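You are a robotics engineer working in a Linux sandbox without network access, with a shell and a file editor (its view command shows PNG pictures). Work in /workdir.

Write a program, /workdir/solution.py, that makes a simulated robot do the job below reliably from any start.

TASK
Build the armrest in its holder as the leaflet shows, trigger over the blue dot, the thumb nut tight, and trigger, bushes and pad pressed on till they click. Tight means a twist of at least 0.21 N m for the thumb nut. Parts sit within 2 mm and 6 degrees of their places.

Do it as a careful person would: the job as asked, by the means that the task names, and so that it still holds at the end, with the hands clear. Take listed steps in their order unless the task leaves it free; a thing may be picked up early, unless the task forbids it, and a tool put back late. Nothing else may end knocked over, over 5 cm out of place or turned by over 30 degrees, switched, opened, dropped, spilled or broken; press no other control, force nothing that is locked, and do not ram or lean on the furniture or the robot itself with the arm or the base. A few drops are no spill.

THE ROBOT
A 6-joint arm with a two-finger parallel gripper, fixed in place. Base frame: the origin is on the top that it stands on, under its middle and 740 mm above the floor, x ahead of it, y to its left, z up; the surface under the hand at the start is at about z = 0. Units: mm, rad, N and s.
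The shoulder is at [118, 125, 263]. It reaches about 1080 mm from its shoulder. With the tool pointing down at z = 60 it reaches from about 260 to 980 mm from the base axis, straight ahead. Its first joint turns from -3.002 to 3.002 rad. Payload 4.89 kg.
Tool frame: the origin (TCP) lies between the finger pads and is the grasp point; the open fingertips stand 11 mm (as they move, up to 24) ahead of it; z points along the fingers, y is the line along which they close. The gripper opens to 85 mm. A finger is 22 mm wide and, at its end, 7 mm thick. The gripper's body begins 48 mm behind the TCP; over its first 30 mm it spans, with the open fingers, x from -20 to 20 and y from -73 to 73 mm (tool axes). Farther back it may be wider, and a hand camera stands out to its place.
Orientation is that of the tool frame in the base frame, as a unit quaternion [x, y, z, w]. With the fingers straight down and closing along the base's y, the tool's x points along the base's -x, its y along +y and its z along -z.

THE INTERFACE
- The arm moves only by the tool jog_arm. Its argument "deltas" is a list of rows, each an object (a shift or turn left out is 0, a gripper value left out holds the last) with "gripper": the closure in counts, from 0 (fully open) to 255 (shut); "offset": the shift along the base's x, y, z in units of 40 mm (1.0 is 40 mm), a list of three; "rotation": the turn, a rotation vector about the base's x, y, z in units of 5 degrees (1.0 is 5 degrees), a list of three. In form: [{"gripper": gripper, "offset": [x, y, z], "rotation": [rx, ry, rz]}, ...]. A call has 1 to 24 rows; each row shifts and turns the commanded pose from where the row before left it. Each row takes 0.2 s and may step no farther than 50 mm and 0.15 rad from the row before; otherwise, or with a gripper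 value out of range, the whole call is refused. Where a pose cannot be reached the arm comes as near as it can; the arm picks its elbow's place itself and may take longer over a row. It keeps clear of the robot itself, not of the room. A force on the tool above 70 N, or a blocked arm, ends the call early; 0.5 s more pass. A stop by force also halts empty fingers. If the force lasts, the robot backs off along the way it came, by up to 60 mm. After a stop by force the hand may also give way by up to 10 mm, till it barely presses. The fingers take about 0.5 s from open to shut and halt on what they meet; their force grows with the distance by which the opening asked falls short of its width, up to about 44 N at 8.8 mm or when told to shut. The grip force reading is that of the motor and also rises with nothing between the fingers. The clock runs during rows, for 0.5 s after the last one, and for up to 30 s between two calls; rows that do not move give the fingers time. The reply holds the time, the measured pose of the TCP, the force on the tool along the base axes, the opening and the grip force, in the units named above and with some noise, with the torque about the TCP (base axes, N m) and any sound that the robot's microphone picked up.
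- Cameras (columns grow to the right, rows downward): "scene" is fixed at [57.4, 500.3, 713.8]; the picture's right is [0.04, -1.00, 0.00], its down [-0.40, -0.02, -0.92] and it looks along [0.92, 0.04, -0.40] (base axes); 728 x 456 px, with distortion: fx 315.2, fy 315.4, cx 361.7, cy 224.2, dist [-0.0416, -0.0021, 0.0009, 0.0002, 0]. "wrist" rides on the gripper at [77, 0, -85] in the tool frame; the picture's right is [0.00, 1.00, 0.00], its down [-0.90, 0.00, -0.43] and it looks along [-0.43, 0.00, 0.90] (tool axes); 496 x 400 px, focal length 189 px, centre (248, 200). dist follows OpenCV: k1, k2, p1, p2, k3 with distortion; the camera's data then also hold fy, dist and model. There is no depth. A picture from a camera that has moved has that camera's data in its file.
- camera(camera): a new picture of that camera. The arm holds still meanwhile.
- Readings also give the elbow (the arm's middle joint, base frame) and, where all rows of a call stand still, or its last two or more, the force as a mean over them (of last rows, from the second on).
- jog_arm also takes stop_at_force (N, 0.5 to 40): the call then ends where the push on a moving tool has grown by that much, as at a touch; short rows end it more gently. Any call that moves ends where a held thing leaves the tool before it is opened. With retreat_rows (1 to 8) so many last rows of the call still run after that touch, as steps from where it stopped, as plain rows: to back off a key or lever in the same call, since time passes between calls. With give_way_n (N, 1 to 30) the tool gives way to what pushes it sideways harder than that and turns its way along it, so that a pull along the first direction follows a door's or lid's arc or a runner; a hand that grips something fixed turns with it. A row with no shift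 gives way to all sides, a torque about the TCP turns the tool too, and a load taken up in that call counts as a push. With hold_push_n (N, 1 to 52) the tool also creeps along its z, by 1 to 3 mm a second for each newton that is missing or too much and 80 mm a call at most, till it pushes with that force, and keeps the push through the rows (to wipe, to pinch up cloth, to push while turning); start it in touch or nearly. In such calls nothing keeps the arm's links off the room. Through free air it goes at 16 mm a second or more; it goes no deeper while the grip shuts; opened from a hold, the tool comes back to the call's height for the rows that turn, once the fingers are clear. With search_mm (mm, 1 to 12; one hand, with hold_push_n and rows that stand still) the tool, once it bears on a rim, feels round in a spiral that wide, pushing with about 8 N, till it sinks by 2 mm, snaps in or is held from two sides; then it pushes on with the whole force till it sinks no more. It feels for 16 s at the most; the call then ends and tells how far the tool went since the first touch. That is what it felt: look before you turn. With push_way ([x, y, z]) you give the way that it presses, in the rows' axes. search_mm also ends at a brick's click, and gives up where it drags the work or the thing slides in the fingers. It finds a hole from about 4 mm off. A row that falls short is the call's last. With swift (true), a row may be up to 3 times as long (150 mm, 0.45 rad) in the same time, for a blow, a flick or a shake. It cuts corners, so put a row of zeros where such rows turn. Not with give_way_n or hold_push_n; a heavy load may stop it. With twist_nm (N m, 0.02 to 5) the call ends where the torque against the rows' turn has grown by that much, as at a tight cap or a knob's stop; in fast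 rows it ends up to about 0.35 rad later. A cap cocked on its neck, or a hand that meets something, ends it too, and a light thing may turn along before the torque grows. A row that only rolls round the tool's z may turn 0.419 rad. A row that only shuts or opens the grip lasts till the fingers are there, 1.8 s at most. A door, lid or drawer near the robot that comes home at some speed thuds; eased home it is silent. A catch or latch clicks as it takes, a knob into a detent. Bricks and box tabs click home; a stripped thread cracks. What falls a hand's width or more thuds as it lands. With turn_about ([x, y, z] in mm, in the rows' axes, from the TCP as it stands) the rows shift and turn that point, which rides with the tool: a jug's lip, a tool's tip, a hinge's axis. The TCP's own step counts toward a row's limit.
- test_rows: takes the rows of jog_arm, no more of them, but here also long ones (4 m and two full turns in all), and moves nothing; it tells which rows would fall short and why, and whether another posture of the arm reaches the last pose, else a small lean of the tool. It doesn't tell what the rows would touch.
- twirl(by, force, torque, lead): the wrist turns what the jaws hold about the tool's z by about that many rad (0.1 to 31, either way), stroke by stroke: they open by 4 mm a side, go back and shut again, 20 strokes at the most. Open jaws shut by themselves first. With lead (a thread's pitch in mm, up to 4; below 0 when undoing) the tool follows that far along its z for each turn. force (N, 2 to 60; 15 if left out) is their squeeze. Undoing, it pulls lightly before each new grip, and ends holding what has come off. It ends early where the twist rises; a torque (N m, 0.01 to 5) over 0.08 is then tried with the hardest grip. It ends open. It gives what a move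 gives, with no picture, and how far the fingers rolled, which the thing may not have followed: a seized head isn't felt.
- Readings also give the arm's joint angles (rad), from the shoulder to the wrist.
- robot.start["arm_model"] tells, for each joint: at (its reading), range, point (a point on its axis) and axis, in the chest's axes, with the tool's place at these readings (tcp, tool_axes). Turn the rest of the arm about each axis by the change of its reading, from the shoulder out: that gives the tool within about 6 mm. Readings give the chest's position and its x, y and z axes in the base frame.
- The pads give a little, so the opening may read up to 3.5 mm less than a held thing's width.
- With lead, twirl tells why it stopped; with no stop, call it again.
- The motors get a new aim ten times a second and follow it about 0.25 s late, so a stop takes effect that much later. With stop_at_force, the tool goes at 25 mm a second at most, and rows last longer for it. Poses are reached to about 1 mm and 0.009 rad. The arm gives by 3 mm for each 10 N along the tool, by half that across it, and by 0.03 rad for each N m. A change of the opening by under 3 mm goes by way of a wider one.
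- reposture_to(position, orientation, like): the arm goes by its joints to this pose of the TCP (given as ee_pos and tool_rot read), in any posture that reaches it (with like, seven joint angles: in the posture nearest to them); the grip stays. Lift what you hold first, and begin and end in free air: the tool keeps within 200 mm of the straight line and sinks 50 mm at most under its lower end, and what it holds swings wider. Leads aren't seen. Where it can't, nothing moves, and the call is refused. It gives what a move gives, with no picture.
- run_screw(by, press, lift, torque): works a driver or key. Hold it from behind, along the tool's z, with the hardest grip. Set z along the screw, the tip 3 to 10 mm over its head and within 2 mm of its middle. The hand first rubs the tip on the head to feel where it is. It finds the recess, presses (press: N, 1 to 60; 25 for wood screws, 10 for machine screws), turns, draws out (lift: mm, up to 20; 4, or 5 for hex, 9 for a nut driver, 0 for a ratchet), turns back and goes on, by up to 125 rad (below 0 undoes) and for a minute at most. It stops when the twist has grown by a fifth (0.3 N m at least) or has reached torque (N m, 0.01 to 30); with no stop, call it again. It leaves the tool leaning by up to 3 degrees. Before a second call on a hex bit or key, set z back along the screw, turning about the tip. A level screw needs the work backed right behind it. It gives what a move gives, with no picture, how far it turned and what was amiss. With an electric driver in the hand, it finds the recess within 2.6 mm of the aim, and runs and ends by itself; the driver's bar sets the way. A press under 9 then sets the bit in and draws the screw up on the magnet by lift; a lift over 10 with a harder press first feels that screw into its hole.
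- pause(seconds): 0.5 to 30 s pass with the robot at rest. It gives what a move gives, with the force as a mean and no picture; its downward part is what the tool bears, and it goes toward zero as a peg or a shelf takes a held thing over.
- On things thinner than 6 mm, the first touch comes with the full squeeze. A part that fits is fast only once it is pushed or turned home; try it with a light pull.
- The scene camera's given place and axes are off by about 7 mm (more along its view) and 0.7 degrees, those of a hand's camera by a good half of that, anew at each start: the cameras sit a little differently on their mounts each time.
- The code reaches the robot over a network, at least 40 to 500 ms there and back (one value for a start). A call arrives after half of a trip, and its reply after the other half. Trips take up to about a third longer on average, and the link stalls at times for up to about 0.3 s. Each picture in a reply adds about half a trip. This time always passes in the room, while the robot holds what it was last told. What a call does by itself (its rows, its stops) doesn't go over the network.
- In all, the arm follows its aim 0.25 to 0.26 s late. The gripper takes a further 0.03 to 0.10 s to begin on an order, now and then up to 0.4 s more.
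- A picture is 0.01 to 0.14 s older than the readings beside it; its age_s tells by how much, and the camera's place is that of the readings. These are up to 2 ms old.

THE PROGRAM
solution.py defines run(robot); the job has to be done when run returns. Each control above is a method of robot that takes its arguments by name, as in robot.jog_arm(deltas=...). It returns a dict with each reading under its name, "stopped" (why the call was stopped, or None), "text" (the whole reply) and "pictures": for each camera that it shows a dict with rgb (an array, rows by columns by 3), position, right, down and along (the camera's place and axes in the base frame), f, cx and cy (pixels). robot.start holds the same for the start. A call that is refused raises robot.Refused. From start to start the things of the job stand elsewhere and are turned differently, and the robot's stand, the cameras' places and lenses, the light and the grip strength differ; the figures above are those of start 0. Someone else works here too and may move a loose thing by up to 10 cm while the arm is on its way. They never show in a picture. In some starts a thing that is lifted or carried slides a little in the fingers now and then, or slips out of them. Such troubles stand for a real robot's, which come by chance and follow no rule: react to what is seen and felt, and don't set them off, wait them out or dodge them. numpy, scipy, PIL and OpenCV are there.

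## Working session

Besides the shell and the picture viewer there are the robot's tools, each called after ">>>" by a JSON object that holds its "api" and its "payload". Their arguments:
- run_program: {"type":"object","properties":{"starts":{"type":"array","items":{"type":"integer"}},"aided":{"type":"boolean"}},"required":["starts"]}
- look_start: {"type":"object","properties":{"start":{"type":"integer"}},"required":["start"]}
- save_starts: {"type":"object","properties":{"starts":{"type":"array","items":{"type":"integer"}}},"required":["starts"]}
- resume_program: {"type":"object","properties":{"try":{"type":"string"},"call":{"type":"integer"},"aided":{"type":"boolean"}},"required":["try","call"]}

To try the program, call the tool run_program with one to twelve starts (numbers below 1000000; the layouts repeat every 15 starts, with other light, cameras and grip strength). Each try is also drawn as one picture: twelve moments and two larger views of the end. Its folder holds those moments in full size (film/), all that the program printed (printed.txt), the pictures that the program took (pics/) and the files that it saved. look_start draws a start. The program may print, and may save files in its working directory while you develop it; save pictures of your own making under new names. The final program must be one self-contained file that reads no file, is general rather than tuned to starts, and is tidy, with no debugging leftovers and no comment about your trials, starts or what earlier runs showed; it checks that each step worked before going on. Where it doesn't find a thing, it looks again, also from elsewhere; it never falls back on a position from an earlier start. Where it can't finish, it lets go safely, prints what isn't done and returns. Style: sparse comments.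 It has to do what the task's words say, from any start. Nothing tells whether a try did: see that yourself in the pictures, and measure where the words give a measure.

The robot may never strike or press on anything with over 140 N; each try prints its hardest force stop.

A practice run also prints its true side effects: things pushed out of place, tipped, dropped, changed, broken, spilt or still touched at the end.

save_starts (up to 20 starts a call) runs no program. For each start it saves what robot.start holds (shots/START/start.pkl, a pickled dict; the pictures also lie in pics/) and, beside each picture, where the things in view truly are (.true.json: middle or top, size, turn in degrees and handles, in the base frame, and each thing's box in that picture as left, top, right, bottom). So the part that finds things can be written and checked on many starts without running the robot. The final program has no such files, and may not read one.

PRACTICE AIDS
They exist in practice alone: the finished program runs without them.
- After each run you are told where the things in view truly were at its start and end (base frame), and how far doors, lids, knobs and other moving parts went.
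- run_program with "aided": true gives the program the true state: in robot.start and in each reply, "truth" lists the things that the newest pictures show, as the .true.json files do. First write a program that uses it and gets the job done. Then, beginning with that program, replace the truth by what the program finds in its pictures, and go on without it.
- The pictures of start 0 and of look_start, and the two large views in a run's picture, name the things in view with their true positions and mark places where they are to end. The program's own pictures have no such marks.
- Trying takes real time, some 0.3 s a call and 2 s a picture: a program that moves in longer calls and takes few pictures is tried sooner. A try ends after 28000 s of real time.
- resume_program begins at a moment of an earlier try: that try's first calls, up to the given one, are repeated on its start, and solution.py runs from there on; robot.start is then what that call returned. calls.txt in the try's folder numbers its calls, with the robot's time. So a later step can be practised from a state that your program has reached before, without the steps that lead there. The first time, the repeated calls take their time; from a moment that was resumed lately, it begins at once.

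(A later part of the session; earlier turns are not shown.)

```bash
cd /workdir; ls; wc -l src/*.py; ls dev; ls runs | tail -20
```

```text
dev
pics
runs
shots
solution.py
src
src_026
start0
v
   194 src/a_geometry.py
   198 src/b_parts.py
   227 src/c_arm.py
   258 src/d_vision.py
   279 src/e_find.py
   251 src/f_plan.py
   278 src/g_grips.py
   351 src/h_worker.py
   268 src/i_job.py
  2304 total
base0.py
d1.py
d2.py
e1.py
e2.py
e3.py
ed.py
f1.pkl
f1.py
f2.pkl
f2.py
f3.pkl
f3.py
f4.py
f5.py
f6.py
f7.py
f8.py
harness.py
lg.sh
mdl.py
mk.sh
mkd.sh
old_skills.py
p1.py
q1.py
q2.py
q3.py
q4.py
q5.py
q6.py
r1.py
r2.py
r3.py
r4.py
r5.py
rooms
rp.py
run1.py
s1.py
s10.py
s11.py
s2.py
s3.py
s4.py
s5.py
s6.py
s6.sh
s7.py
s8.py
s9.py
selfrows.pkl
sh.py
sv.py
t1.py
t2.py
t3.py
tr.py
vz.py
021_start24
021_start25
021_start26
021_start27
021_start28
021_start29
022_start37
022_start38
023_start37
023_start38
024_start38
025_start38
026_start30
026_start31
026_start32
026_start33
026_start34
026_start35
026_start36
026_start39
```

```bash
cd /workdir; cat src/a_geometry.py src/b_parts.py
```

```text
"""Builds the armrest in its holder, from parts that lie about on the table.

The hand camera finds each part by its colour and fits a model of it to the edges in several
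pictures. Grips and paths are planned against those models, and each part is felt into its place.
Units are mm, rad and N. A pose is a 4 x 4 matrix.
"""
import collections
import contextlib
import copy
import functools
import itertools

import cv2
import numpy as np
from scipy import ndimage
from scipy.spatial import ConvexHull
from scipy.spatial.transform import Rotation

cv2.setNumThreads(1)
X, Y, Z = np.eye(3)
DEG = np.pi / 180
HALF_TURN = np.diag([-1.0, -1.0, 1.0, 1.0])


# ---------------------------------------------------------------- geometry

def norm(v):
    return np.linalg.norm(v, axis=-1)


def unit(v):
    v = np.asarray(v, float)
    return v / (norm(v)[..., None] + 1e-12)


def turn(vector):
    return cv2.Rodrigues(np.asarray(vector, float).reshape(3, 1))[0]


def turn_of(R):
    return Rotation.from_matrix(R).as_rotvec()


def turn_between(a, b):
    axis = np.cross(a, b)
    if norm(axis) < 1e-9:
        axis = 1e-9 * unit(np.cross(a, [0.3, 0.5, 0.8]))
    return turn(unit(axis * 1e9) * np.arctan2(norm(axis), np.dot(a, b)))


def angle_between(a, b):
    return np.arccos(np.clip(np.sum(unit(a) * unit(b), -1), -1, 1))


def pose(p=(0, 0, 0), R=None):
    T = np.eye(4)
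    T[:3, 3] = p
    if R is not None:
        T[:3, :3] = R
    return T


def inverse(T):
    return pose(-T[:3, 3] @ T[:3, :3], T[:3, :3].T)


def apply(T, points):
    return np.asarray(points, float) @ T[:3, :3].T + T[:3, 3]


def shifted(T, offset):
    return pose(offset) @ T


def turned(T, vector, centre):
    R = turn(vector)
    return pose(centre + R @ (T[:3, 3] - centre), R @ T[:3, :3])


def circle(radius, x=0.0, y=0.0, count=24):
    a = (np.arange(count) + 0.5) * 2 * np.pi / count
    return np.stack([x + radius * np.cos(a), y + radius * np.sin(a)], 1)


def rectangle(length, width, x=0.0, y=0.0, radius=0.0):
    steps = np.linspace(0, np.pi / 2, 4 if radius < 10 else 6) if radius else [0.0]
    return np.array([[x + sx * (length / 2 - radius) + radius * np.cos(a + k * np.pi / 2),
                      y + sy * (width / 2 - radius) + radius * np.sin(a + k * np.pi / 2)]
                     for k, (sx, sy) in enumerate([(1, 1), (-1, 1), (-1, -1), (1, -1)]) for a in steps])


def at_height(outline, z):
    return np.column_stack([outline, np.full(len(outline), float(z))])


class Solid:
    """A convex body."""

    def __init__(self, corners, colour=None):
        self.corners = np.asarray(corners, float)
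        self.colour = colour
        self.hull = ConvexHull(self.corners)
        equations = self.hull.equations
        self.planes = equations[np.unique(np.round(equations, 4) + 0.0, axis=0, return_index=True)[1]]
        self.middle = (self.corners.min(0) + self.corners.max(0)) / 2
        self.radius = norm(self.corners - self.middle).max()

    def edges(self):
        normals, found = self.hull.equations[:, :3], {}
        for i, (triangle, others) in enumerate(zip(self.hull.simplices, self.hull.neighbors)):
            for k, j in enumerate(others):
                if i < j and normals[i] @ normals[j] < 0.99999:
                    found[tuple(sorted(np.delete(triangle, k)))] = normals[i], normals[j]
        return [(self.corners[a], self.corners[b], *found[a, b]) for a, b in sorted(found)]

    def distance(self, points):
        return (points @ self.planes[:, :3].T + self.planes[:, 3]).max(-1)

    def hides(self, points, eye):
        """Whether the body stands between the eye and each point."""
        start = points @ self.planes[:, :3].T + self.planes[:, 3] + 0.15
        rate = (eye - points) @ self.planes[:, :3].T
        t = -start / np.where(np.abs(rate) < 1e-9, 1e-9, rate)
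        enter = np.where(rate <= -1e-9, t, 0).max(1)
        leave = np.where(rate > -1e-9, t, 1).min(1)
        return leave > np.maximum(enter, 0) + 1e-4


def prism(outline, bottom, top, colour=None):
    return Solid(np.vstack([at_height(outline, bottom), at_height(outline, top)]), colour)


def loft(levels, colour=None):
    return Solid(np.vstack([at_height(outline, z) for outline, z in levels]), colour)


def mark(outline, z, up=1):
    """A closed line on a level face, such as the rim of a hole."""
    return at_height(outline, z), Z * up


class Shape:
    """Convex bodies and marks, with points along all edges that may show in a picture."""

    def __init__(self, solids, marks=(), spacing=3.0):
        self.solids = solids
        self.corners = np.vstack([s.corners for s in solids])
        self.low, self.high = self.corners.min(0), self.corners.max(0)
        self.middle = (self.low + self.high) / 2
        self.radius = norm(self.corners - self.middle).max()
        edges = [edge for s in solids for edge in s.edges()]
        for line, normal in marks:
            ends = zip(line, np.roll(line, -1, 0)) if len(line) > 2 else [line]
            edges += [(a, b, normal, normal) for a, b in ends]
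        rows = []
        for a, b, n1, n2 in edges:
            count = max(1, int(round(norm(b - a) / spacing)))
            weight = min(1.0, norm(b - a) / count / spacing)
            rows += [[*(a + (b - a) * (i + 0.5) / count), *unit(b - a), *n1, *n2, weight] for i in range(count)]
        rows = np.array(rows)
        p, n1, n2 = rows[:, :3], rows[:, 6:9], rows[:, 9:12]
        square = np.abs(np.sum(n1 * n2, 1)) < 0.1
        seam = square & ~self.contains(p + 0.1 * (n1 + n2)) & (
            self.contains(p + 0.1 * (n1 - n2)) | self.contains(p + 0.1 * (n2 - n1)))
        self.keep = ~seam
        rows = rows[self.keep]
        self.points, self.tangents, self.n1, self.n2 = (rows[:, i:i + 3] for i in (0, 3, 6, 9))
        self.weights = rows[:, 12]
        cosine = np.sum(self.n1 * self.n2, 1)
        self.sharp = (cosine < 0.8) | (cosine > 0.99999)

    def distance(self, points):
        return np.min([s.distance(points) for s in self.solids], 0)

    def contains(self, points):
        return self.distance(points) < 0

    def hides(self, points, eye):
        hidden = np.zeros(len(points), bool)
        rays = points - eye
        for s in self.solids:
            t = np.clip(rays @ (s.middle - eye) / np.sum(rays * rays, 1), 0, 1)
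            near = ~hidden & (norm(eye + t[:, None] * rays - s.middle) < s.radius)
            if near.any():
                hidden[near] = s.hides(points[near], eye)
        return hidden

    def visible_edges(self, eye):
        """Indices of the edge points that the eye sees, and whether each is on an outline."""
        rays = eye - self.points
        front1, front2 = np.sum(rays * self.n1, 1) > 0, np.sum(rays * self.n2, 1) > 0
        index = np.flatnonzero((front1 != front2) | (self.sharp & front1))
        index = index[~self.hides(self.points[index], eye)]
        return index, (front1 != front2)[index]


# ---------------------------------------------------------------- the things of the job
# A part's frame has its origin under its middle and z up, as it is built in. The holder's x
# points at the blue dot and the sleeve's x at the trigger's window.

BOARD_TOP = 12.0
PEG_TOP = 24.0
HOLDER_PLATE_TOP = 8.0
SOCKET_TOP = 40.0
HEAD_TOP = 87.0
STUD_TOP = 112.0
WINDOW_X, PLUNGER_X, PIN_X, DOT_X = 80.0, 28.0, 50.0, 47.0


def block(x0, x1, y0, y1, z0, z1, colour=None):
    return prism(rectangle(x1 - x0, y1 - y0, (x0 + x1) / 2, (y0 + y1) / 2), z0, z1, colour)


def peg(radius, x, y, z0, z1, colour=None):
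    return prism(circle(radius, x, y, 12), z0, z1, colour)


def disc(radius, height, bore, colour):
    rims = [mark(circle(bore, count=16), height), mark(circle(bore, count=16), 0, -1)]
    return Shape([prism(circle(radius, count=28), 0.2, height - 0.1, colour)], rims, 2.0)


def column_shape():
    body, end = rectangle(45.6, 20.8, radius=3), rectangle(42.6, 17.8, radius=1.5)
    notches = [(np.array([[-6, 10.4 * side, z + rim], [6, 10.4 * side, z + rim]]), Y * side)
               for side in (-1, 1) for z in range(30, 91, 10) for rim in (-1.2, 1.2)]
    return Shape([loft([(end, 0), (body, 1.5), (body, 118.5), (end, 120)], "steel")], notches)


def sleeve_shape():
    bars = [(68, 73.6, -14, 14), (86.4, 92, -14, 14), (73.6, 86.4, -14, -8.35), (73.6, 86.4, 8.35, 14)]
    solids = [prism(rectangle(57.4, 33.3, radius=4), 0, 72, "black"),
              block(-44.8, 68, -21.8, 21.8, 72, HEAD_TOP, "black"),
              peg(4, 0, 0, HEAD_TOP, STUD_TOP - 0.7, "steel")]
    solids += [block(*bar, 72, HEAD_TOP, "black") for bar in bars]
    return Shape(solids, [mark(circle(6.25, x), HEAD_TOP) for x in (-PLUNGER_X, PLUNGER_X)])


def trigger_shape():
    return Shape([prism(rectangle(11.6, 15.5), 0.3, 35, "blue"),
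                  prism(rectangle(17.7, 23.5, radius=2.5), 35, 42.7, "blue")], spacing=2.0)


def plunger_shape():
    ball = loft([(circle(3.3, count=10), 12), (circle(2.3, count=10), 14), (circle(0.8, count=10), 15)], "steel")
    return Shape([prism(circle(5.9, count=20), 0.3, 12, "brass"), ball], spacing=1.5)


def plate_shape():
    holes = [mark(circle(r, x, count=14), z, up) for r, x in [(3.95, -PLUNGER_X), (4.55, 0), (3.95, PLUNGER_X)]
             for z, up in [(7, 1), (0.2, -1)]]
    pins = [peg(4, x, 0, 7, 17.6, "steel") for x in (-PIN_X, PIN_X)]
    return Shape([block(-65, 65, -22, 22, 0.2, 7, "steel")] + pins, holes)


def pad_shape():
    steps = np.linspace(0, np.pi / 2, 4)
    levels = [(3 - 3 * np.sin(a), 3 - 3 * np.cos(a)) for a in steps]
    levels += [(10 - 10 * np.cos(a), 19 + 10 * np.sin(a)) for a in steps]
    body = loft([(rectangle(220 - 2 * i, 56 - 2 * i, radius=21 - i), z) for i, z in levels], "black")
    return Shape([body], [mark(rectangle(130, 30), 0, -1)], 5.0)


def holder_shape():
    solids = [block(-69.7, 69.7, -41.9, 41.9, 0.3, HOLDER_PLATE_TOP, "steel"),
              prism(rectangle(64.3, 39.3, radius=1.5), HOLDER_PLATE_TOP, SOCKET_TOP, "steel")]
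    solids += [peg(4.9, x, y, HOLDER_PLATE_TOP, 10.3, "steel") for x in (-59, 59) for y in (-31.5, 31.5)]
    marks = [mark(circle(8, DOT_X), HOLDER_PLATE_TOP), mark(rectangle(49.5, 24.5), SOCKET_TOP)]
    return Shape(solids, marks, 4.0)


def parts_board_shape():
    solids = [block(-125, 125, -115, 115, 0.7, 11.5, "wood"), block(-101.5, -78.5, -93.5, -66.5, 11.5, 28, "wood")]
    for x, y, radius, shoulder, top in [(-90, -5, 7, 24, 28), (-30, -5, 8, 18, 23), (30, -5, 8, 18, 27),
                                        (90, -5, 8, 18, 27), (90, -80, 9.5, 24, 29)]:
        solids += [peg(radius, x, y, 11.5, shoulder, "wood"), peg(3.4, x, y, shoulder, top, "wood")]
    for side in (-1, 1):
        solids += [peg(12, 30 * side, -80, 11.5, 15, "wood"),
                   block(40 * side - 5, 40 * side + 5, 60, 100, 11.5, 24, "wood")]
    return Shape(solids, spacing=6.0)


def sleeve_board_shape():
    return Shape([block(-125, 125, -110, 110, 0.7, 11.5, "wood"), block(56, 114, 43.5, 76.5, 11.5, 37, "wood")],
                 [mark(rectangle(48, 23, 85, 60), 37)], 6.0)


def leaflet_shape():
    return Shape([Solid([[x, y, z] for x in (-210, 210) for y, z in [(-96, 0), (56, 265), (60, 263), (96, 0)]],
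                        "paper")], spacing=12.0)


def rest_poses(shape, symmetry, reversible):
    """The ways in which a shape can lie on the table, the upright one first."""
    volumes = [solid.hull.volume for solid in shape.solids]
    centre = np.average([solid.middle for solid in shape.solids], 0, volumes)
    hull, found = Solid(shape.corners), {}
    for plane in sorted(hull.planes, key=lambda plane: (round(plane[2], 3), -abs(plane[:2]).max())):
        down, height = plane[:3], -(centre @ plane[:3] + plane[3])
        R = turn_between(down, -Z)
        foot = (hull.corners[np.abs(hull.corners @ down + plane[3]) < 0.05] - centre) @ R.T
        if -ConvexHull(foot[:, :2]).equations[:, 2].max() > 0.1 * height:
            x, y, z = np.round(down, 1)
            key = {0: (), 1: (x, y), 2: (abs(x), abs(y))}[symmetry] + (abs(z) if reversible else z,)
            found.setdefault(key, pose(height * Z - R @ centre, R))
    return list(found.values())


class Kind:
    """A sort of thing. Its symmetry is 1, 2 (a half turn about z) or 0 (round)."""

    def __init__(self, name, shape, symmetry, count=1, reversible=False, tumbles=True):
        self.name, self.shape, self.symmetry = name, shape, symmetry
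        self.count, self.reversible = count, reversible
        self.colour = shape.solids[0].colour
        self.rests = rest_poses(shape, symmetry, reversible) if tumbles else [pose(-shape.middle * [1, 1, 0])]
        turns = np.linspace(0, 2 * np.pi, symmetry or 24, endpoint=False)
        flips = [turned(np.eye(4), X * np.pi * k, shape.middle) for k in range(1 + reversible)]
        self.twins = np.array([pose(R=turn(Z * a)) @ flip for flip in flips for a in turns])


COLUMN = Kind("column", column_shape(), 2, reversible=True)
SLEEVE = Kind("sleeve", sleeve_shape(), 1)
TRIGGER = Kind("trigger", trigger_shape(), 2)
PLUNGER = Kind("ball plunger", plunger_shape(), 0, count=2)
RING = Kind("glide ring", disc(17.9, 4, 4.6, "white"), 0, reversible=True)
PLATE = Kind("swivel plate", plate_shape(), 2)
WASHER = Kind("washer", disc(11.8, 2.5, 4.8, "steel"), 0, reversible=True)
NUT = Kind("thumb nut", disc(14, 12, 4.6, "brass"), 0, reversible=True)
BUSH = Kind("pad bush", disc(14.9, 16, 4.4, "orange"), 0, count=2, reversible=True)
PAD = Kind("arm pad", pad_shape(), 2)
PAD.rests[-1][2, 3] -= 2.5  # on its back it sinks into its soft top
PARTS = [COLUMN, SLEEVE, TRIGGER, PLUNGER, RING, PLATE, WASHER, NUT, BUSH, PAD]
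SLABS = [PLATE, PAD]

HOLDER = Kind("holder", holder_shape(), 1, tumbles=False)
PARTS_BOARD = Kind("parts board", parts_board_shape(), 1, tumbles=False)
SLEEVE_BOARD = Kind("sleeve board", sleeve_board_shape(), 1, tumbles=False)
BOARDS = [PARTS_BOARD, SLEEVE_BOARD]
LEAFLET = Kind("leaflet", leaflet_shape(), 1, tumbles=False)
TIN = Kind("grease tin", Shape([prism(circle(44), 0, 72, "tin")], spacing=6.0), 0, tumbles=False)
CARTON = Kind("carton", Shape([block(-70, 70, -50, 50, 0, 70, "wood")], spacing=6.0), 2, tumbles=False)
STRAYS = [TIN, CARTON]
BYSTANDERS = [LEAFLET] + STRAYS
STAND = Kind("robot stand", Shape([block(-108, 165, -221, 128, 62, 101, "black"), peg(32, -75, -172, 101, 1200)],
                                  spacing=100.0), 1, tumbles=False)


class Thing:
    def __init__(self, kind, T):
        self.kind, self.shape, self.pose = kind, kind.shape, T
        self.built_in, self.moves, self.grips_tried = False, 0, []

    @property
    def middle(self):
        return apply(self.pose, self.shape.middle)

    @property
    def up(self):
        return self.pose[:3, 2]

    @property
    def corners(self):
        return apply(self.pose, self.shape.corners)

    def distance(self, points, within=25.0):
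        """Distance of each point from the thing; exact only up to the given range."""
        result = np.full(len(points), float(within))
        local = apply(inverse(self.pose), points)
        near = np.flatnonzero(((local > self.shape.low - within) & (local < self.shape.high + within)).all(1))
        local = local[near]
        for solid in self.shape.solids if len(near) else []:
            close = norm(local - solid.middle) < solid.radius + within
            if close.any():
                result[near[close]] = np.minimum(result[near[close]], solid.distance(local[close]))
        return result

    def span(self, places):
        """The thing's lowest and highest z over each place; the wrong way round where it is not there."""
        low, high = np.full(len(places), np.inf), np.full(len(places), -np.inf)
        for solid in self.shape.solids:
            normals = solid.planes[:, :3] @ self.pose[:3, :3].T
            rise = np.where(np.abs(normals[:, 2]) < 1e-6, 1e-6, normals[:, 2])
            z = (normals @ self.pose[:3, 3] - solid.planes[:, 3] - places[:, :2] @ normals[:, :2].T) / rise
            bottom, top = z[:, rise < 0].max(1), z[:, rise > 0].min(1)
            hit = top > bottom
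            low[hit], high[hit] = np.minimum(low, bottom)[hit], np.maximum(high, top)[hit]
        return low, high

    def hides(self, points, eye):
        back = inverse(self.pose)
        return self.shape.hides(apply(back, points), apply(back, eye))
```

```bash
cd /workdir; cat src/c_arm.py src/d_vision.py
```

```text
# ---------------------------------------------------------------- the arm and its hand

SHOULDER = np.array([60.0, 0.0, 263.0])
UPPER_ARM, FOREARM, SIDE_STEP, WRIST_LINK, HAND_LENGTH = 425.0, 392.0, 134.0, 100.0, 242.0
JOINT_LOW = np.array([-2.3, -1.2, 0.13, -0.9, 0.35, -2.95])
JOINT_HIGH = np.array([2.3, 1.9, 2.84, 4.4, 2.79, 2.95])
DOWN = np.diag([-1.0, 1.0, -1.0])
CAMERA_MOUNT = pose([77, 0, -85], turn(Z * 90 * DEG) @ turn(-X * 25.5 * DEG))
OPENINGS = ([0, 60, 120, 170, 200, 215, 235, 255], [85.0, 65.2, 45.0, 27.9, 18.0, 13.1, 6.2, 0.0])
WIDE = 85.0


def spin(axis, angles):
    """Rotation matrices about one base axis, for an array of angles."""
    i, j = (axis + 1) % 3, (axis + 2) % 3
    R = np.zeros(np.shape(angles) + (3, 3))
    R[..., axis, axis] = 1
    R[..., i, i] = R[..., j, j] = np.cos(angles)
    R[..., j, i] = np.sin(angles)
    R[..., i, j] = -np.sin(angles)
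    return R


def joints_for(T):
    """Joint angles for one or many tool poses, elbow up; NaN where out of reach."""
    R = T[..., :3, :3]
    w = T[..., :3, 3] - HAND_LENGTH * R[..., 2] - SHOULDER
    with np.errstate(invalid="ignore"):
        reach = np.sqrt(w[..., 0] ** 2 + w[..., 1] ** 2 - SIDE_STEP ** 2)
        pan = np.arctan2(w[..., 1], w[..., 0]) - np.arctan2(SIDE_STEP, reach)
        M = spin(2, -pan) @ R
        sway = np.arcsin(np.clip(-M[..., 1, 2], -1, 1))
        pitch = np.arctan2(-M[..., 0, 2], -M[..., 2, 2])
        N = np.swapaxes(spin(1, pitch) @ spin(0, -sway) @ DOWN, -1, -2) @ M
        u, v = reach - WRIST_LINK * np.cos(pitch), w[..., 2] + WRIST_LINK * np.sin(pitch)
        elbow = np.arccos((u * u + v * v - UPPER_ARM ** 2 - FOREARM ** 2) / (2 * UPPER_ARM * FOREARM))
    lift = np.arctan2(u, v) - np.arctan2(FOREARM * np.sin(elbow), UPPER_ARM + FOREARM * np.cos(elbow))
    return np.stack([pan, lift, elbow, lift + elbow - pitch, sway + np.pi / 2,
                     np.arctan2(N[..., 1, 0], N[..., 0, 0])], -1)


def allowed(q):
    pitch = q[..., 1] + q[..., 2] - q[..., 3]
    return ((q > JOINT_LOW) & (q < JOINT_HIGH)).all(-1) & (pitch > -1.6) & (pitch < 1.0)


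def arm_chain(q):
    """The tool pose and the elbow, forearm end, wrist corner and wrist centre, for joint angles."""
    pan, lift, bend, wrist, sway, roll = np.moveaxis(q, -1, 0)
    pitch, zero = lift + bend - wrist, np.zeros_like(pan)
    elbow = UPPER_ARM * np.stack([np.sin(lift), zero, np.cos(lift)], -1)
    end = elbow + FOREARM * np.stack([np.sin(lift + bend), zero, np.cos(lift + bend)], -1)
    corner = end + SIDE_STEP * Y
    centre = corner + WRIST_LINK * np.stack([np.cos(pitch), zero, -np.sin(pitch)], -1)
    base = spin(2, pan)
    places = np.stack([elbow, end, corner, centre], -2) @ np.swapaxes(base, -1, -2) + SHOULDER
    T = np.zeros(pan.shape + (4, 4))
    T[..., :3, :3] = base @ spin(1, pitch) @ spin(0, np.pi / 2 - sway) @ DOWN @ spin(2, roll)
    T[..., :3, 3] = places[..., 3, :] + HAND_LENGTH * T[..., :3, 2]
    T[..., 3, 3] = 1
    return T, places


def arm_balls(q):
    """Balls that cover the forearm and the wrist."""
    elbow, end, corner, centre = np.moveaxis(arm_chain(q)[1], -2, 0)
    centres = [elbow + (end - elbow) * t for t in np.linspace(0, 1, 9)]
    centres += [end + (corner - end) * t for t in (-0.15, 0.35, 0.7, 1.0)]
    centres += [corner + (centre - corner) * t for t in (-0.2, 0.5)] + [elbow + corner - end]
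    return np.stack(centres, -2), np.array([66] + [50] * 8 + [52, 48, 48, 52] + [50, 48, 70], float)


def fingertip(width):
    """How far the fingertips stand ahead of the TCP."""
    return np.sqrt(57.5 ** 2 - (width / 2 - 5.7) ** 2) - 33.4


def finger_joints(width):
    """The inner knuckle, the outer knuckle and the driver's end of one finger, as (y, z)."""
    tip = fingertip(width)
    swing = np.arctan2(tip + 33.4, width / 2 - 5.7) - np.arctan2(44, 37)
    driver = [30.6 + 31.5 * np.cos(swing) + 3.7 * np.sin(swing), -83.5 + 31.5 * np.sin(swing) - 3.7 * np.cos(swing)]
    return np.array([[width / 2 + 7.5, tip - 44.5], [width / 2 + 25.5, tip - 51], driver])


@functools.lru_cache(64)
def hand_balls(width):
    """Balls that cover the hand, in the tool frame, and a flag for those of the pads."""
    half, tip = width / 2, fingertip(width)
    inner, outer, driver = finger_joints(width)
    pad = [(x, half + y, tip, 0) for x in (-11, -5.5, 0, 5.5, 11) for y in (0, 7.5)]
    pad += [(x, half + 3.75, tip - z, 3.75) for x in (-7.4, -2.5, 2.5, 7.4) for z in (3.75, 9, 15, 21, 27, 34)]
    finger = [(x, half + y, tip - z, 4) for x in (-3.7, 3.7) for y, z in [(7.5, 8), (9, 15), (10, 23), (10.5, 32)]]
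    for t in np.linspace(0, 1, 5):
        finger += [(x * (8 + 4.5 * min(1, 3 * t)), *(inner + t * ([13.2, -77.5] - inner)), 7) for x in (-1, 0, 1)]
        finger += [(x, *(outer + t * (driver - outer)), 7.5) for x in (-6.5, 6.5)]
    finger += [(0, *((inner + outer) / 2), 8), (0, *((driver + [30.6, -83.5]) / 2), 12)]
    body = [(x, y, -57, 9) for x in (-8, 8) for y in (-12, 0, 12)] + [(0, y, -76, 24) for y in (-14, 14)]
    body += [(0, 0, z, 41) for z in (-112, -135)] + [(0, 0, z, 44) for z in (-165, -195, -225, -255)]
    body += [(83, 0, -95, 27), (55, 0, -112, 11)] + [(-41, y, z, 17) for y in (-14, 14) for z in (-86, -112)]
    one_side = np.array(pad + finger)
    balls = np.vstack([one_side, one_side * [1, -1, 1, 1], body])
    is_pad = np.arange(len(one_side)) < len(pad)
    return balls[:, :3], balls[:, 3], np.concatenate([is_pad, is_pad, np.zeros(len(body), bool)])


def hand_outlines(width):
    """Corner sets of the convex pieces of the hand that its camera sees."""
    half, tip = width / 2, fingertip(width)
    inner, outer, driver = finger_joints(width)

    def link(ends):
        return np.array([[s * x, y, z] for (cy, cz), x in ends for y, z in circle(6, cy, cz, 8) for s in (-1, 1)])

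    pieces = [np.array(list(itertools.product((-11, 11), (half, half + 7.5), (tip - 37.5, tip)))),
              np.array([[x, half + y, tip - z] for x in (-7.5, 7.5) for y, z in [(7, 2), (11, 2), (15, 25), (7, 42)]]),
              link([(inner, 14), (inner + 0.25 * ([13.2, -77.5] - inner), 19.5), ((13.2, -77.5), 19.5)]),
              link([(outer, 13.5), (driver, 13.5)]), link([(inner, 8), (outer, 8), (driver, 8)])]
    body = np.array([[12, -18, -48], [12, 18, -48], [12, -32, -62], [12, 32, -62], [30, -35, -85], [30, 35, -85]])
    return pieces + [p * [1, -1, 1] for p in pieces] + [body]


def counts_for(width):
    return int(round(np.interp(width, OPENINGS[1][::-1], OPENINGS[0][::-1])))


class Setback(Exception):
    """A step did not go as planned."""


class Arm:
    """Moves the robot and keeps its newest readings, in the frame of the hand camera's data."""

    def __init__(self, robot):
        self.robot = robot
        self.counts = 0
        self.offsets = []
        self.offset = np.zeros(3)
        self.clicks = 0
        self.note(robot.start)

    def note(self, reply):
        self.reply = reply
        self.tool = pose(reply["ee_pos"] + self.offset, Rotation.from_quat(reply["tool_rot"]).as_matrix())
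        self.force, self.torque = np.array(reply.get("mean force", reply["ft_force"])), np.array(reply["torque"])
        self.width = reply["width"]
        self.stopped = reply["stopped"] or ("out of reach" if "out of reach" in reply["text"] else None)

    def call(self, control, **arguments):
        try:
            reply = getattr(self.robot, control)(**arguments)
        except self.robot.Refused as refusal:
            raise Setback(f"{control} was refused: {refusal}") from refusal
        heard = reply["text"].partition("heard:")[2].partition("\n")[0]
        self.clicks += heard.count("snap") + heard.count("click")
        return reply

    @property
    def place(self):
        return self.tool[:3, 3]

    @property
    def joints(self):
        return joints_for(self.tool)

    def picture(self):
        picture = self.call("camera", camera="wrist")["pictures"]["wrist"]
        stated = np.array(picture["position"]) - self.tool[:3, :3] @ CAMERA_MOUNT[:3, 3]
        self.offsets.append(stated - self.reply["ee_pos"])
        self.offset = np.median(self.offsets, 0)
        self.tool[:3, 3] = self.reply["ee_pos"] + self.offset
        return picture

    def row(self, shift=(0, 0, 0), rotation=(0, 0, 0)):
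        return {"gripper": self.counts, "offset": [float(v) / 40 for v in shift],
                "rotation": [float(v) / (5 * DEG) for v in rotation]}

    def rows_through(self, poses, step=45.0, angle=0.14):
        rows = []
        for a, b in zip([self.tool] + list(poses), poses):
            shift, rotation = b[:3, 3] - a[:3, 3], turn_of(b[:3, :3] @ a[:3, :3].T)
            count = int(np.ceil(max(norm(shift) / step, norm(rotation) / angle, 1e-3)))
            rows += [self.row(shift / count, rotation / count)] * count
        return rows

    def run(self, rows, **options):
        """Runs the rows and tells whether all of them ran."""
        for i in range(0, len(rows), 24):
            self.note(self.call("jog_arm", deltas=rows[i:i + 24], **options))
            if self.stopped:
                return False
        return True

    def move(self, goal, step=45.0, rest=0, **options):
        return self.run(self.rows_through([goal], step) + [self.row()] * rest, **options)

    def shift(self, offset, step=45.0, rest=0, **options):
        return self.move(shifted(self.tool, offset), step, rest, **options)

    def rest(self, rows=3, **options):
        return self.run([self.row()] * rows, **options)

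    def settle(self, goal):
        """Creeps up to a pose. Each move ends a little at random, so later steps are damped more."""
        for gain in (1.0, 0.5, 0.35):
            shift, rotation = goal[:3, 3] - self.place, turn_of(goal[:3, :3] @ self.tool[:3, :3].T)
            gain = 1.0 if norm(shift) > 2.5 else gain
            self.run([self.row(gain * shift, gain * rotation)] + [self.row()] * (gain == 1))

    def relax(self):
        """Gives way till nothing presses on the tool."""
        for _ in range(3):
            push = np.where(np.abs(self.force) > [1.5, 1.5, 2.5], self.force, 0) * [0.15, 0.15, 0.33]
            push[2] = max(push[2], 0)
            if not push.any():
                break
            self.run([self.row(push), self.row(), self.row()])

    def twirl(self, **options):
        self.note(self.call("twirl", **options))
        self.counts = counts_for(self.width)

    def open_to(self, width):
        self.counts = counts_for(width)
        self.rest(1)


# ---------------------------------------------------------------- pictures and edge fitting

COLOURS = ["table", "wood", "brass", "orange", "blue", "black", "dark", "steel", "white"]


class Lens:
    """What has been learnt about the hand camera: its true place on the mount, and its colours."""

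    def __init__(self):
        self.correction = np.eye(4)
        self.table_tint = None


def relative_tints(rgb, free, lens):
    """Greenness, warmth and brightness of each pixel on a log scale, less those of the green table."""
    red, green, blue = np.moveaxis(np.log(rgb + 4), -1, 0)
    tints = np.stack([green - (red + blue) / 2, red - blue, (red + green + blue) / 3], -1)
    some = tints[::2, ::2][free[::2, ::2]]
    some = some[(some[:, 0] > 0.075) & (np.abs(some[:, 1]) < 0.3) & (some[:, 2] > 4.2)]
    tint = lens.table_tint
    if tint is None:
        counts, greens, warms = np.histogram2d(some[:, 0], some[:, 1], (20, 30), [(0.07, 0.27), (-0.3, 0.3)])
        i, j = np.unravel_index(ndimage.gaussian_filter(counts, 1).argmax(), counts.shape)
        tint = np.array([greens[i] + 0.005, warms[j] + 0.01, 5.1])
    alike = some[(np.abs(some[:, :2] - tint[:2]) < [0.03, 0.07]).all(1)]
    if len(alike) > 1500:
        tint = lens.table_tint = np.append(np.median(alike[:, :2], 0), np.percentile(alike[:, 2], 65))
    return (tints - tint).astype(np.float32)


def colours_of(tints):
    """Each pixel's index in COLOURS."""
    green, warm, bright = np.moveaxis(tints, -1, 0)
    yellow = green - 0.2 * warm
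    tests = {"blue": (warm < -0.3) & (bright > -1.6), "black": bright < -1.6,
             "brass": (warm > 0.15) & (green > 0.02) & (yellow > -0.085), "orange": (warm > 0.6) & (yellow < -0.225),
             "wood": warm > 0.24, "dark": (bright < -0.75) & (green < -0.04), "table": green > -0.04,
             "white": (bright > 0.1) & (warm > 0.035), "steel": True}
    return np.select(list(tests.values()), [COLOURS.index(name) for name in tests]).astype(np.uint8)


def is_table(tints):
    green, warm, bright = np.moveaxis(tints, -1, 0)
    return (np.abs(green) < 0.04) & (np.abs(warm) < 0.11) & (bright > -0.7) & (bright < 0.45)


class View:
    def __init__(self, picture, lens, width):
        self.rgb, self.f, self.lens = picture["rgb"], picture["f"], lens
        self.centre = np.array([picture["cx"], picture["cy"]]) - 0.5
        self.size = np.array(self.rgb.shape[1::-1])
        axes = np.column_stack([picture["right"], picture["down"], picture["along"]])
        self.stated = pose(picture["position"], Rotation.from_matrix(axes).as_matrix())
        self.distortion = picture.get("dist")
        self.smooth = cv2.GaussianBlur(self.rgb.astype(np.float32), (0, 0), 0.6)
        self.hand = np.zeros(self.rgb.shape[:2], np.uint8)
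        if width is not None:
            self.cover_hand(width)
        tints = relative_tints(self.smooth, self.hand == 0, lens)
        self.colours, self.green, self.dim = colours_of(tints), is_table(tints), tints[..., 2] < -0.6

    @property
    def camera(self):
        return self.stated @ self.lens.correction

    @property
    def eye(self):
        return self.camera[:3, 3]

    @property
    def tool(self):
        return self.stated @ inverse(CAMERA_MOUNT)

    def cover_hand(self, width):
        for corners in hand_outlines(width):
            pixels = np.clip(self.project(apply(self.tool, corners)), -2000, 2000)
            cv2.fillConvexPoly(self.hand, cv2.convexHull(np.round(pixels).astype(np.int32)), 1)
        calibrated = self.lens.correction[:3, 3].any()
        self.hand = cv2.dilate(self.hand, np.ones((5, 5) if calibrated else (21, 21), np.uint8))

    def project(self, points):
        local = apply(inverse(self.camera), points)
        flat = np.where(local[..., 2:] > 5, local[..., :2] / np.maximum(local[..., 2:], 5), 50.0)
        if self.distortion is not None:
            r2 = np.minimum(np.sum(flat * flat, -1, keepdims=True), 3)
            flat = flat * (1 + self.distortion[0] * r2 + self.distortion[1] * r2 * r2)
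        return self.centre + self.f * flat

    def shows(self, pixels, margin=3):
        inside = ((pixels > margin) & (pixels < self.size - 1 - margin)).all(-1)
        at = np.where(inside[..., None], pixels + 0.5, 0).astype(int)
        return inside & (self.hand[at[..., 1], at[..., 0]] == 0)


def sample(image, pixels):
    grid = pixels.reshape(-1, pixels.shape[-2], 2).astype(np.float32)
    values = cv2.remap(image, grid, None, cv2.INTER_LINEAR, borderMode=cv2.BORDER_REPLICATE)
    return values.reshape(pixels.shape[:-1] + image.shape[2:])


def in_front(thing, view, others):
    """Those of the other things that may hide some of this one."""
    eye, ray = view.eye, thing.middle - view.eye
    found = []
    for other in others:
        t = np.clip((other.middle - eye) @ ray / (ray @ ray), 0, 1)
        if other is not thing and norm(eye + t * ray - other.middle) < other.shape.radius + thing.shape.radius:
            found.append(other)
    return found


def edge_points(thing, view, others):
    """The thing's edge points that the picture should show: index, place and whether on an outline."""
    eye = view.eye
    index, outline = thing.shape.visible_edges(apply(inverse(thing.pose), eye))
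    points = apply(thing.pose, thing.shape.points[index])
    seen = view.shows(view.project(points))
    for other in in_front(thing, view, others) if seen.any() else []:
        seen[seen] = ~other.hides(points[seen], eye)
    return index[seen], points[seen], outline[seen]


def find_edges(thing, view, points, index, reach):
    """Looks across each model edge for an edge in the picture: its place, normal and strength."""
    pixels = view.project(points)
    along = unit(view.project(points + 0.5 * thing.shape.tangents[index] @ thing.pose[:3, :3].T) - pixels)
    across = along[:, ::-1] * [1, -1]
    steps = np.arange(-reach - 1, reach + 1.01, 0.5)
    line = pixels[:, None] + steps[:, None] * across[:, None]
    profile = sum(sample(view.smooth, line + k * along[:, None]) for k in (-1, 0, 1)) / 3
    slope = norm(profile[:, 2:] - profile[:, :-2]) / np.sqrt(profile.mean((1, 2)) + 10)[:, None]
    before, middle, after, steps = slope[:, :-2], slope[:, 1:-1], slope[:, 2:], steps[2:-2]
    merit = np.minimum(middle, 2.5) * np.exp(-0.5 * (steps / (0.6 * reach)) ** 2)
    merit *= (middle >= after) & (middle > before)
    best = np.arange(len(pixels)), merit.argmax(1)
    a, b, c = before[best], middle[best], after[best]
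    offset = steps[best[1]] + np.clip(0.25 * (a - c) / np.minimum(a - 2 * b + c, -1e-6), -0.25, 0.25)
    return pixels + offset[:, None] * across, across, np.clip(b / 1.3 - 0.2, 0, 1) * (merit[best] > 0)


class Match:
    """Edges of one thing as found in one picture."""

    def __init__(self, thing, view, others, reach):
        self.thing, self.view = thing, view
        self.index, points, self.outline = edge_points(thing, view, others)
        self.count = len(points)
        if self.count:
            self.pixels, self.normals, self.strength = find_edges(thing, view, points, self.index, reach)
            self.share = thing.shape.weights[self.index]

    def misfit(self):
        """Pixel errors, and their slopes by a move of the thing and by one of the camera."""
        points, camera = apply(self.thing.pose, self.thing.shape.points[self.index]), self.view.camera
        local = apply(inverse(camera), points)
        errors = np.sum((self.pixels - self.view.project(points)) * self.normals, 1)
        depth = np.maximum(local[:, 2:], 5)
        pull = np.column_stack([self.normals, -np.sum(self.normals * local[:, :2] / depth, 1)]) * self.view.f / depth
        world = pull @ camera[:3, :3].T
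        return (errors, np.hstack([world, np.cross(points - self.thing.middle, world)]),
                -np.hstack([pull, np.cross(local, pull)]))


def stiffness(shifts, turns, axes=np.eye(3)):
    """How firmly a fit keeps to its first guess, from spreads in mm and degrees about these axes."""
    K = np.zeros((6, 6))
    K[:3, :3] = axes @ np.diag(1 / np.square(shifts)) @ axes.T
    K[3:, 3:] = axes @ np.diag(1 / np.square(np.array(turns) * DEG)) @ axes.T
    return K


FREE = stiffness([10, 10, 10], [15, 15, 15])
UNTILTED = stiffness([10, 10, 10], [0.01, 0.01, 15])
LEVEL = stiffness([10, 10, 0.01], [0.01, 0.01, 15])
FLOORS = np.array([0, HOLDER_PLATE_TOP, BOARD_TOP, PEG_TOP])


def fit(things, views, reaches, prior=FREE, others=(), lens=None):
    """Moves the things till their edges lie on those of the pictures; given a lens, the camera too."""
    first = [(thing.middle, thing.pose[:3, :3]) for thing in things]
    size = 6 * len(things) + 6
    for reach in reaches:
        matches = [[Match(thing, view, others, reach) for view in views] for thing in things]
        for _ in range(2):
            H, g = np.zeros((size, size)), np.zeros(size)
            H[-6:, -6:] = stiffness([2, 2, 2], [0.3, 0.3, 0.3]) * (1 if lens else 1e12)
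            for i, thing in enumerate(things):
                own = np.r_[6 * i:6 * i + 6]
                both = np.r_[own, size - 6:size]
                H[np.ix_(own, own)] += prior
                g[own] -= prior @ np.r_[thing.middle - first[i][0], turn_of(thing.pose[:3, :3] @ first[i][1].T)]
                for match in (m for m in matches[i] if m.count):
                    errors, by_thing, by_camera = match.misfit()
                    J = np.hstack([by_thing, by_camera])
                    weights = match.strength * match.share / (1 + (errors / (0.25 * reach)) ** 2)
                    H[np.ix_(both, both)] += J.T @ (J * weights[:, None])
                    g[both] += J.T @ (errors * weights)
            step = np.linalg.solve(H, g).reshape(-1, 6)
            for thing, change in zip(things, step):
                thing.pose = shifted(turned(thing.pose, change[3:], thing.middle), change[:3])
            if lens:
                lens.correction = lens.correction @ pose(step[-1, :3], turn(step[-1, 3:]))


def edge_tally(thing, views, others):
    """How many of the thing's edge points the pictures bear out, and how many they should show."""
    found = total = 0.0
    for match in (Match(thing, view, others, 2.5) for view in views):
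        if match.count:
            found += np.sum(match.share * match.strength * np.exp(-0.5 * (match.misfit()[0] / 0.7) ** 2))
            total += match.share.sum()
    return found, total


def edge_support(thing, views, others):
    found, total = edge_tally(thing, views, others)
    return found / (total + 8)


def likeliest(thing, poses, views, others):
    """Gives the thing that one of the poses which accounts for the most edges."""
    surplus = []
    for thing.pose in poses:
        found, total = edge_tally(thing, views, others)
        surplus.append(found - 0.3 * total)
    thing.pose = poses[np.argmax(surplus)]


def laid_flat(kind, T):
    """The nearest pose in which a thing could lie on a level floor, and the height of that floor."""
    twin, rest = max(itertools.product(kind.twins, kind.rests),
                     key=lambda pair: round((T @ pair[0])[2, :3] @ pair[1][2, :3], 6))
    T = T @ twin
    if kind.symmetry == 0 and abs(rest[2, 2]) < 0.99:
        T = T @ pose(R=turn(Z * (np.arctan2(T[2, 1], T[2, 0]) - np.arctan2(rest[2, 1], rest[2, 0]))))
    T = turned(T, turn_of(turn_between(T[:3, :3] @ rest[2, :3], Z)), apply(T, kind.shape.middle))
    return T, T[2, 3] - rest[2, 3]


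def fit_lying(thing, views, reaches, others, doubt=0.04):
    """Fits a loose thing and returns the support. It is taken to lie flat unless a tilt fits clearly better."""
    first, kind = thing.pose, thing.kind
    fit([thing], views, reaches, FREE, others)
    found = [(edge_support(thing, views, others) - doubt, thing.pose)]
    for T in (thing.pose, first):
        thing.pose = laid_flat(kind, T)[0]
        fit([thing], views, reaches[-3:], UNTILTED, others)
        gaps = FLOORS - laid_flat(kind, thing.pose)[1]
        if np.abs(gaps).min() < 3:
            thing.pose = shifted(thing.pose, Z * gaps[np.abs(gaps).argmin()])
            fit([thing], views, reaches[-1:], LEVEL, others)
        found.append((edge_support(thing, views, others), thing.pose))
        if found[-1][0] > max(0.5, found[0][0]):
            break
    support, thing.pose = max(found, key=lambda entry: entry[0])
    return support
```

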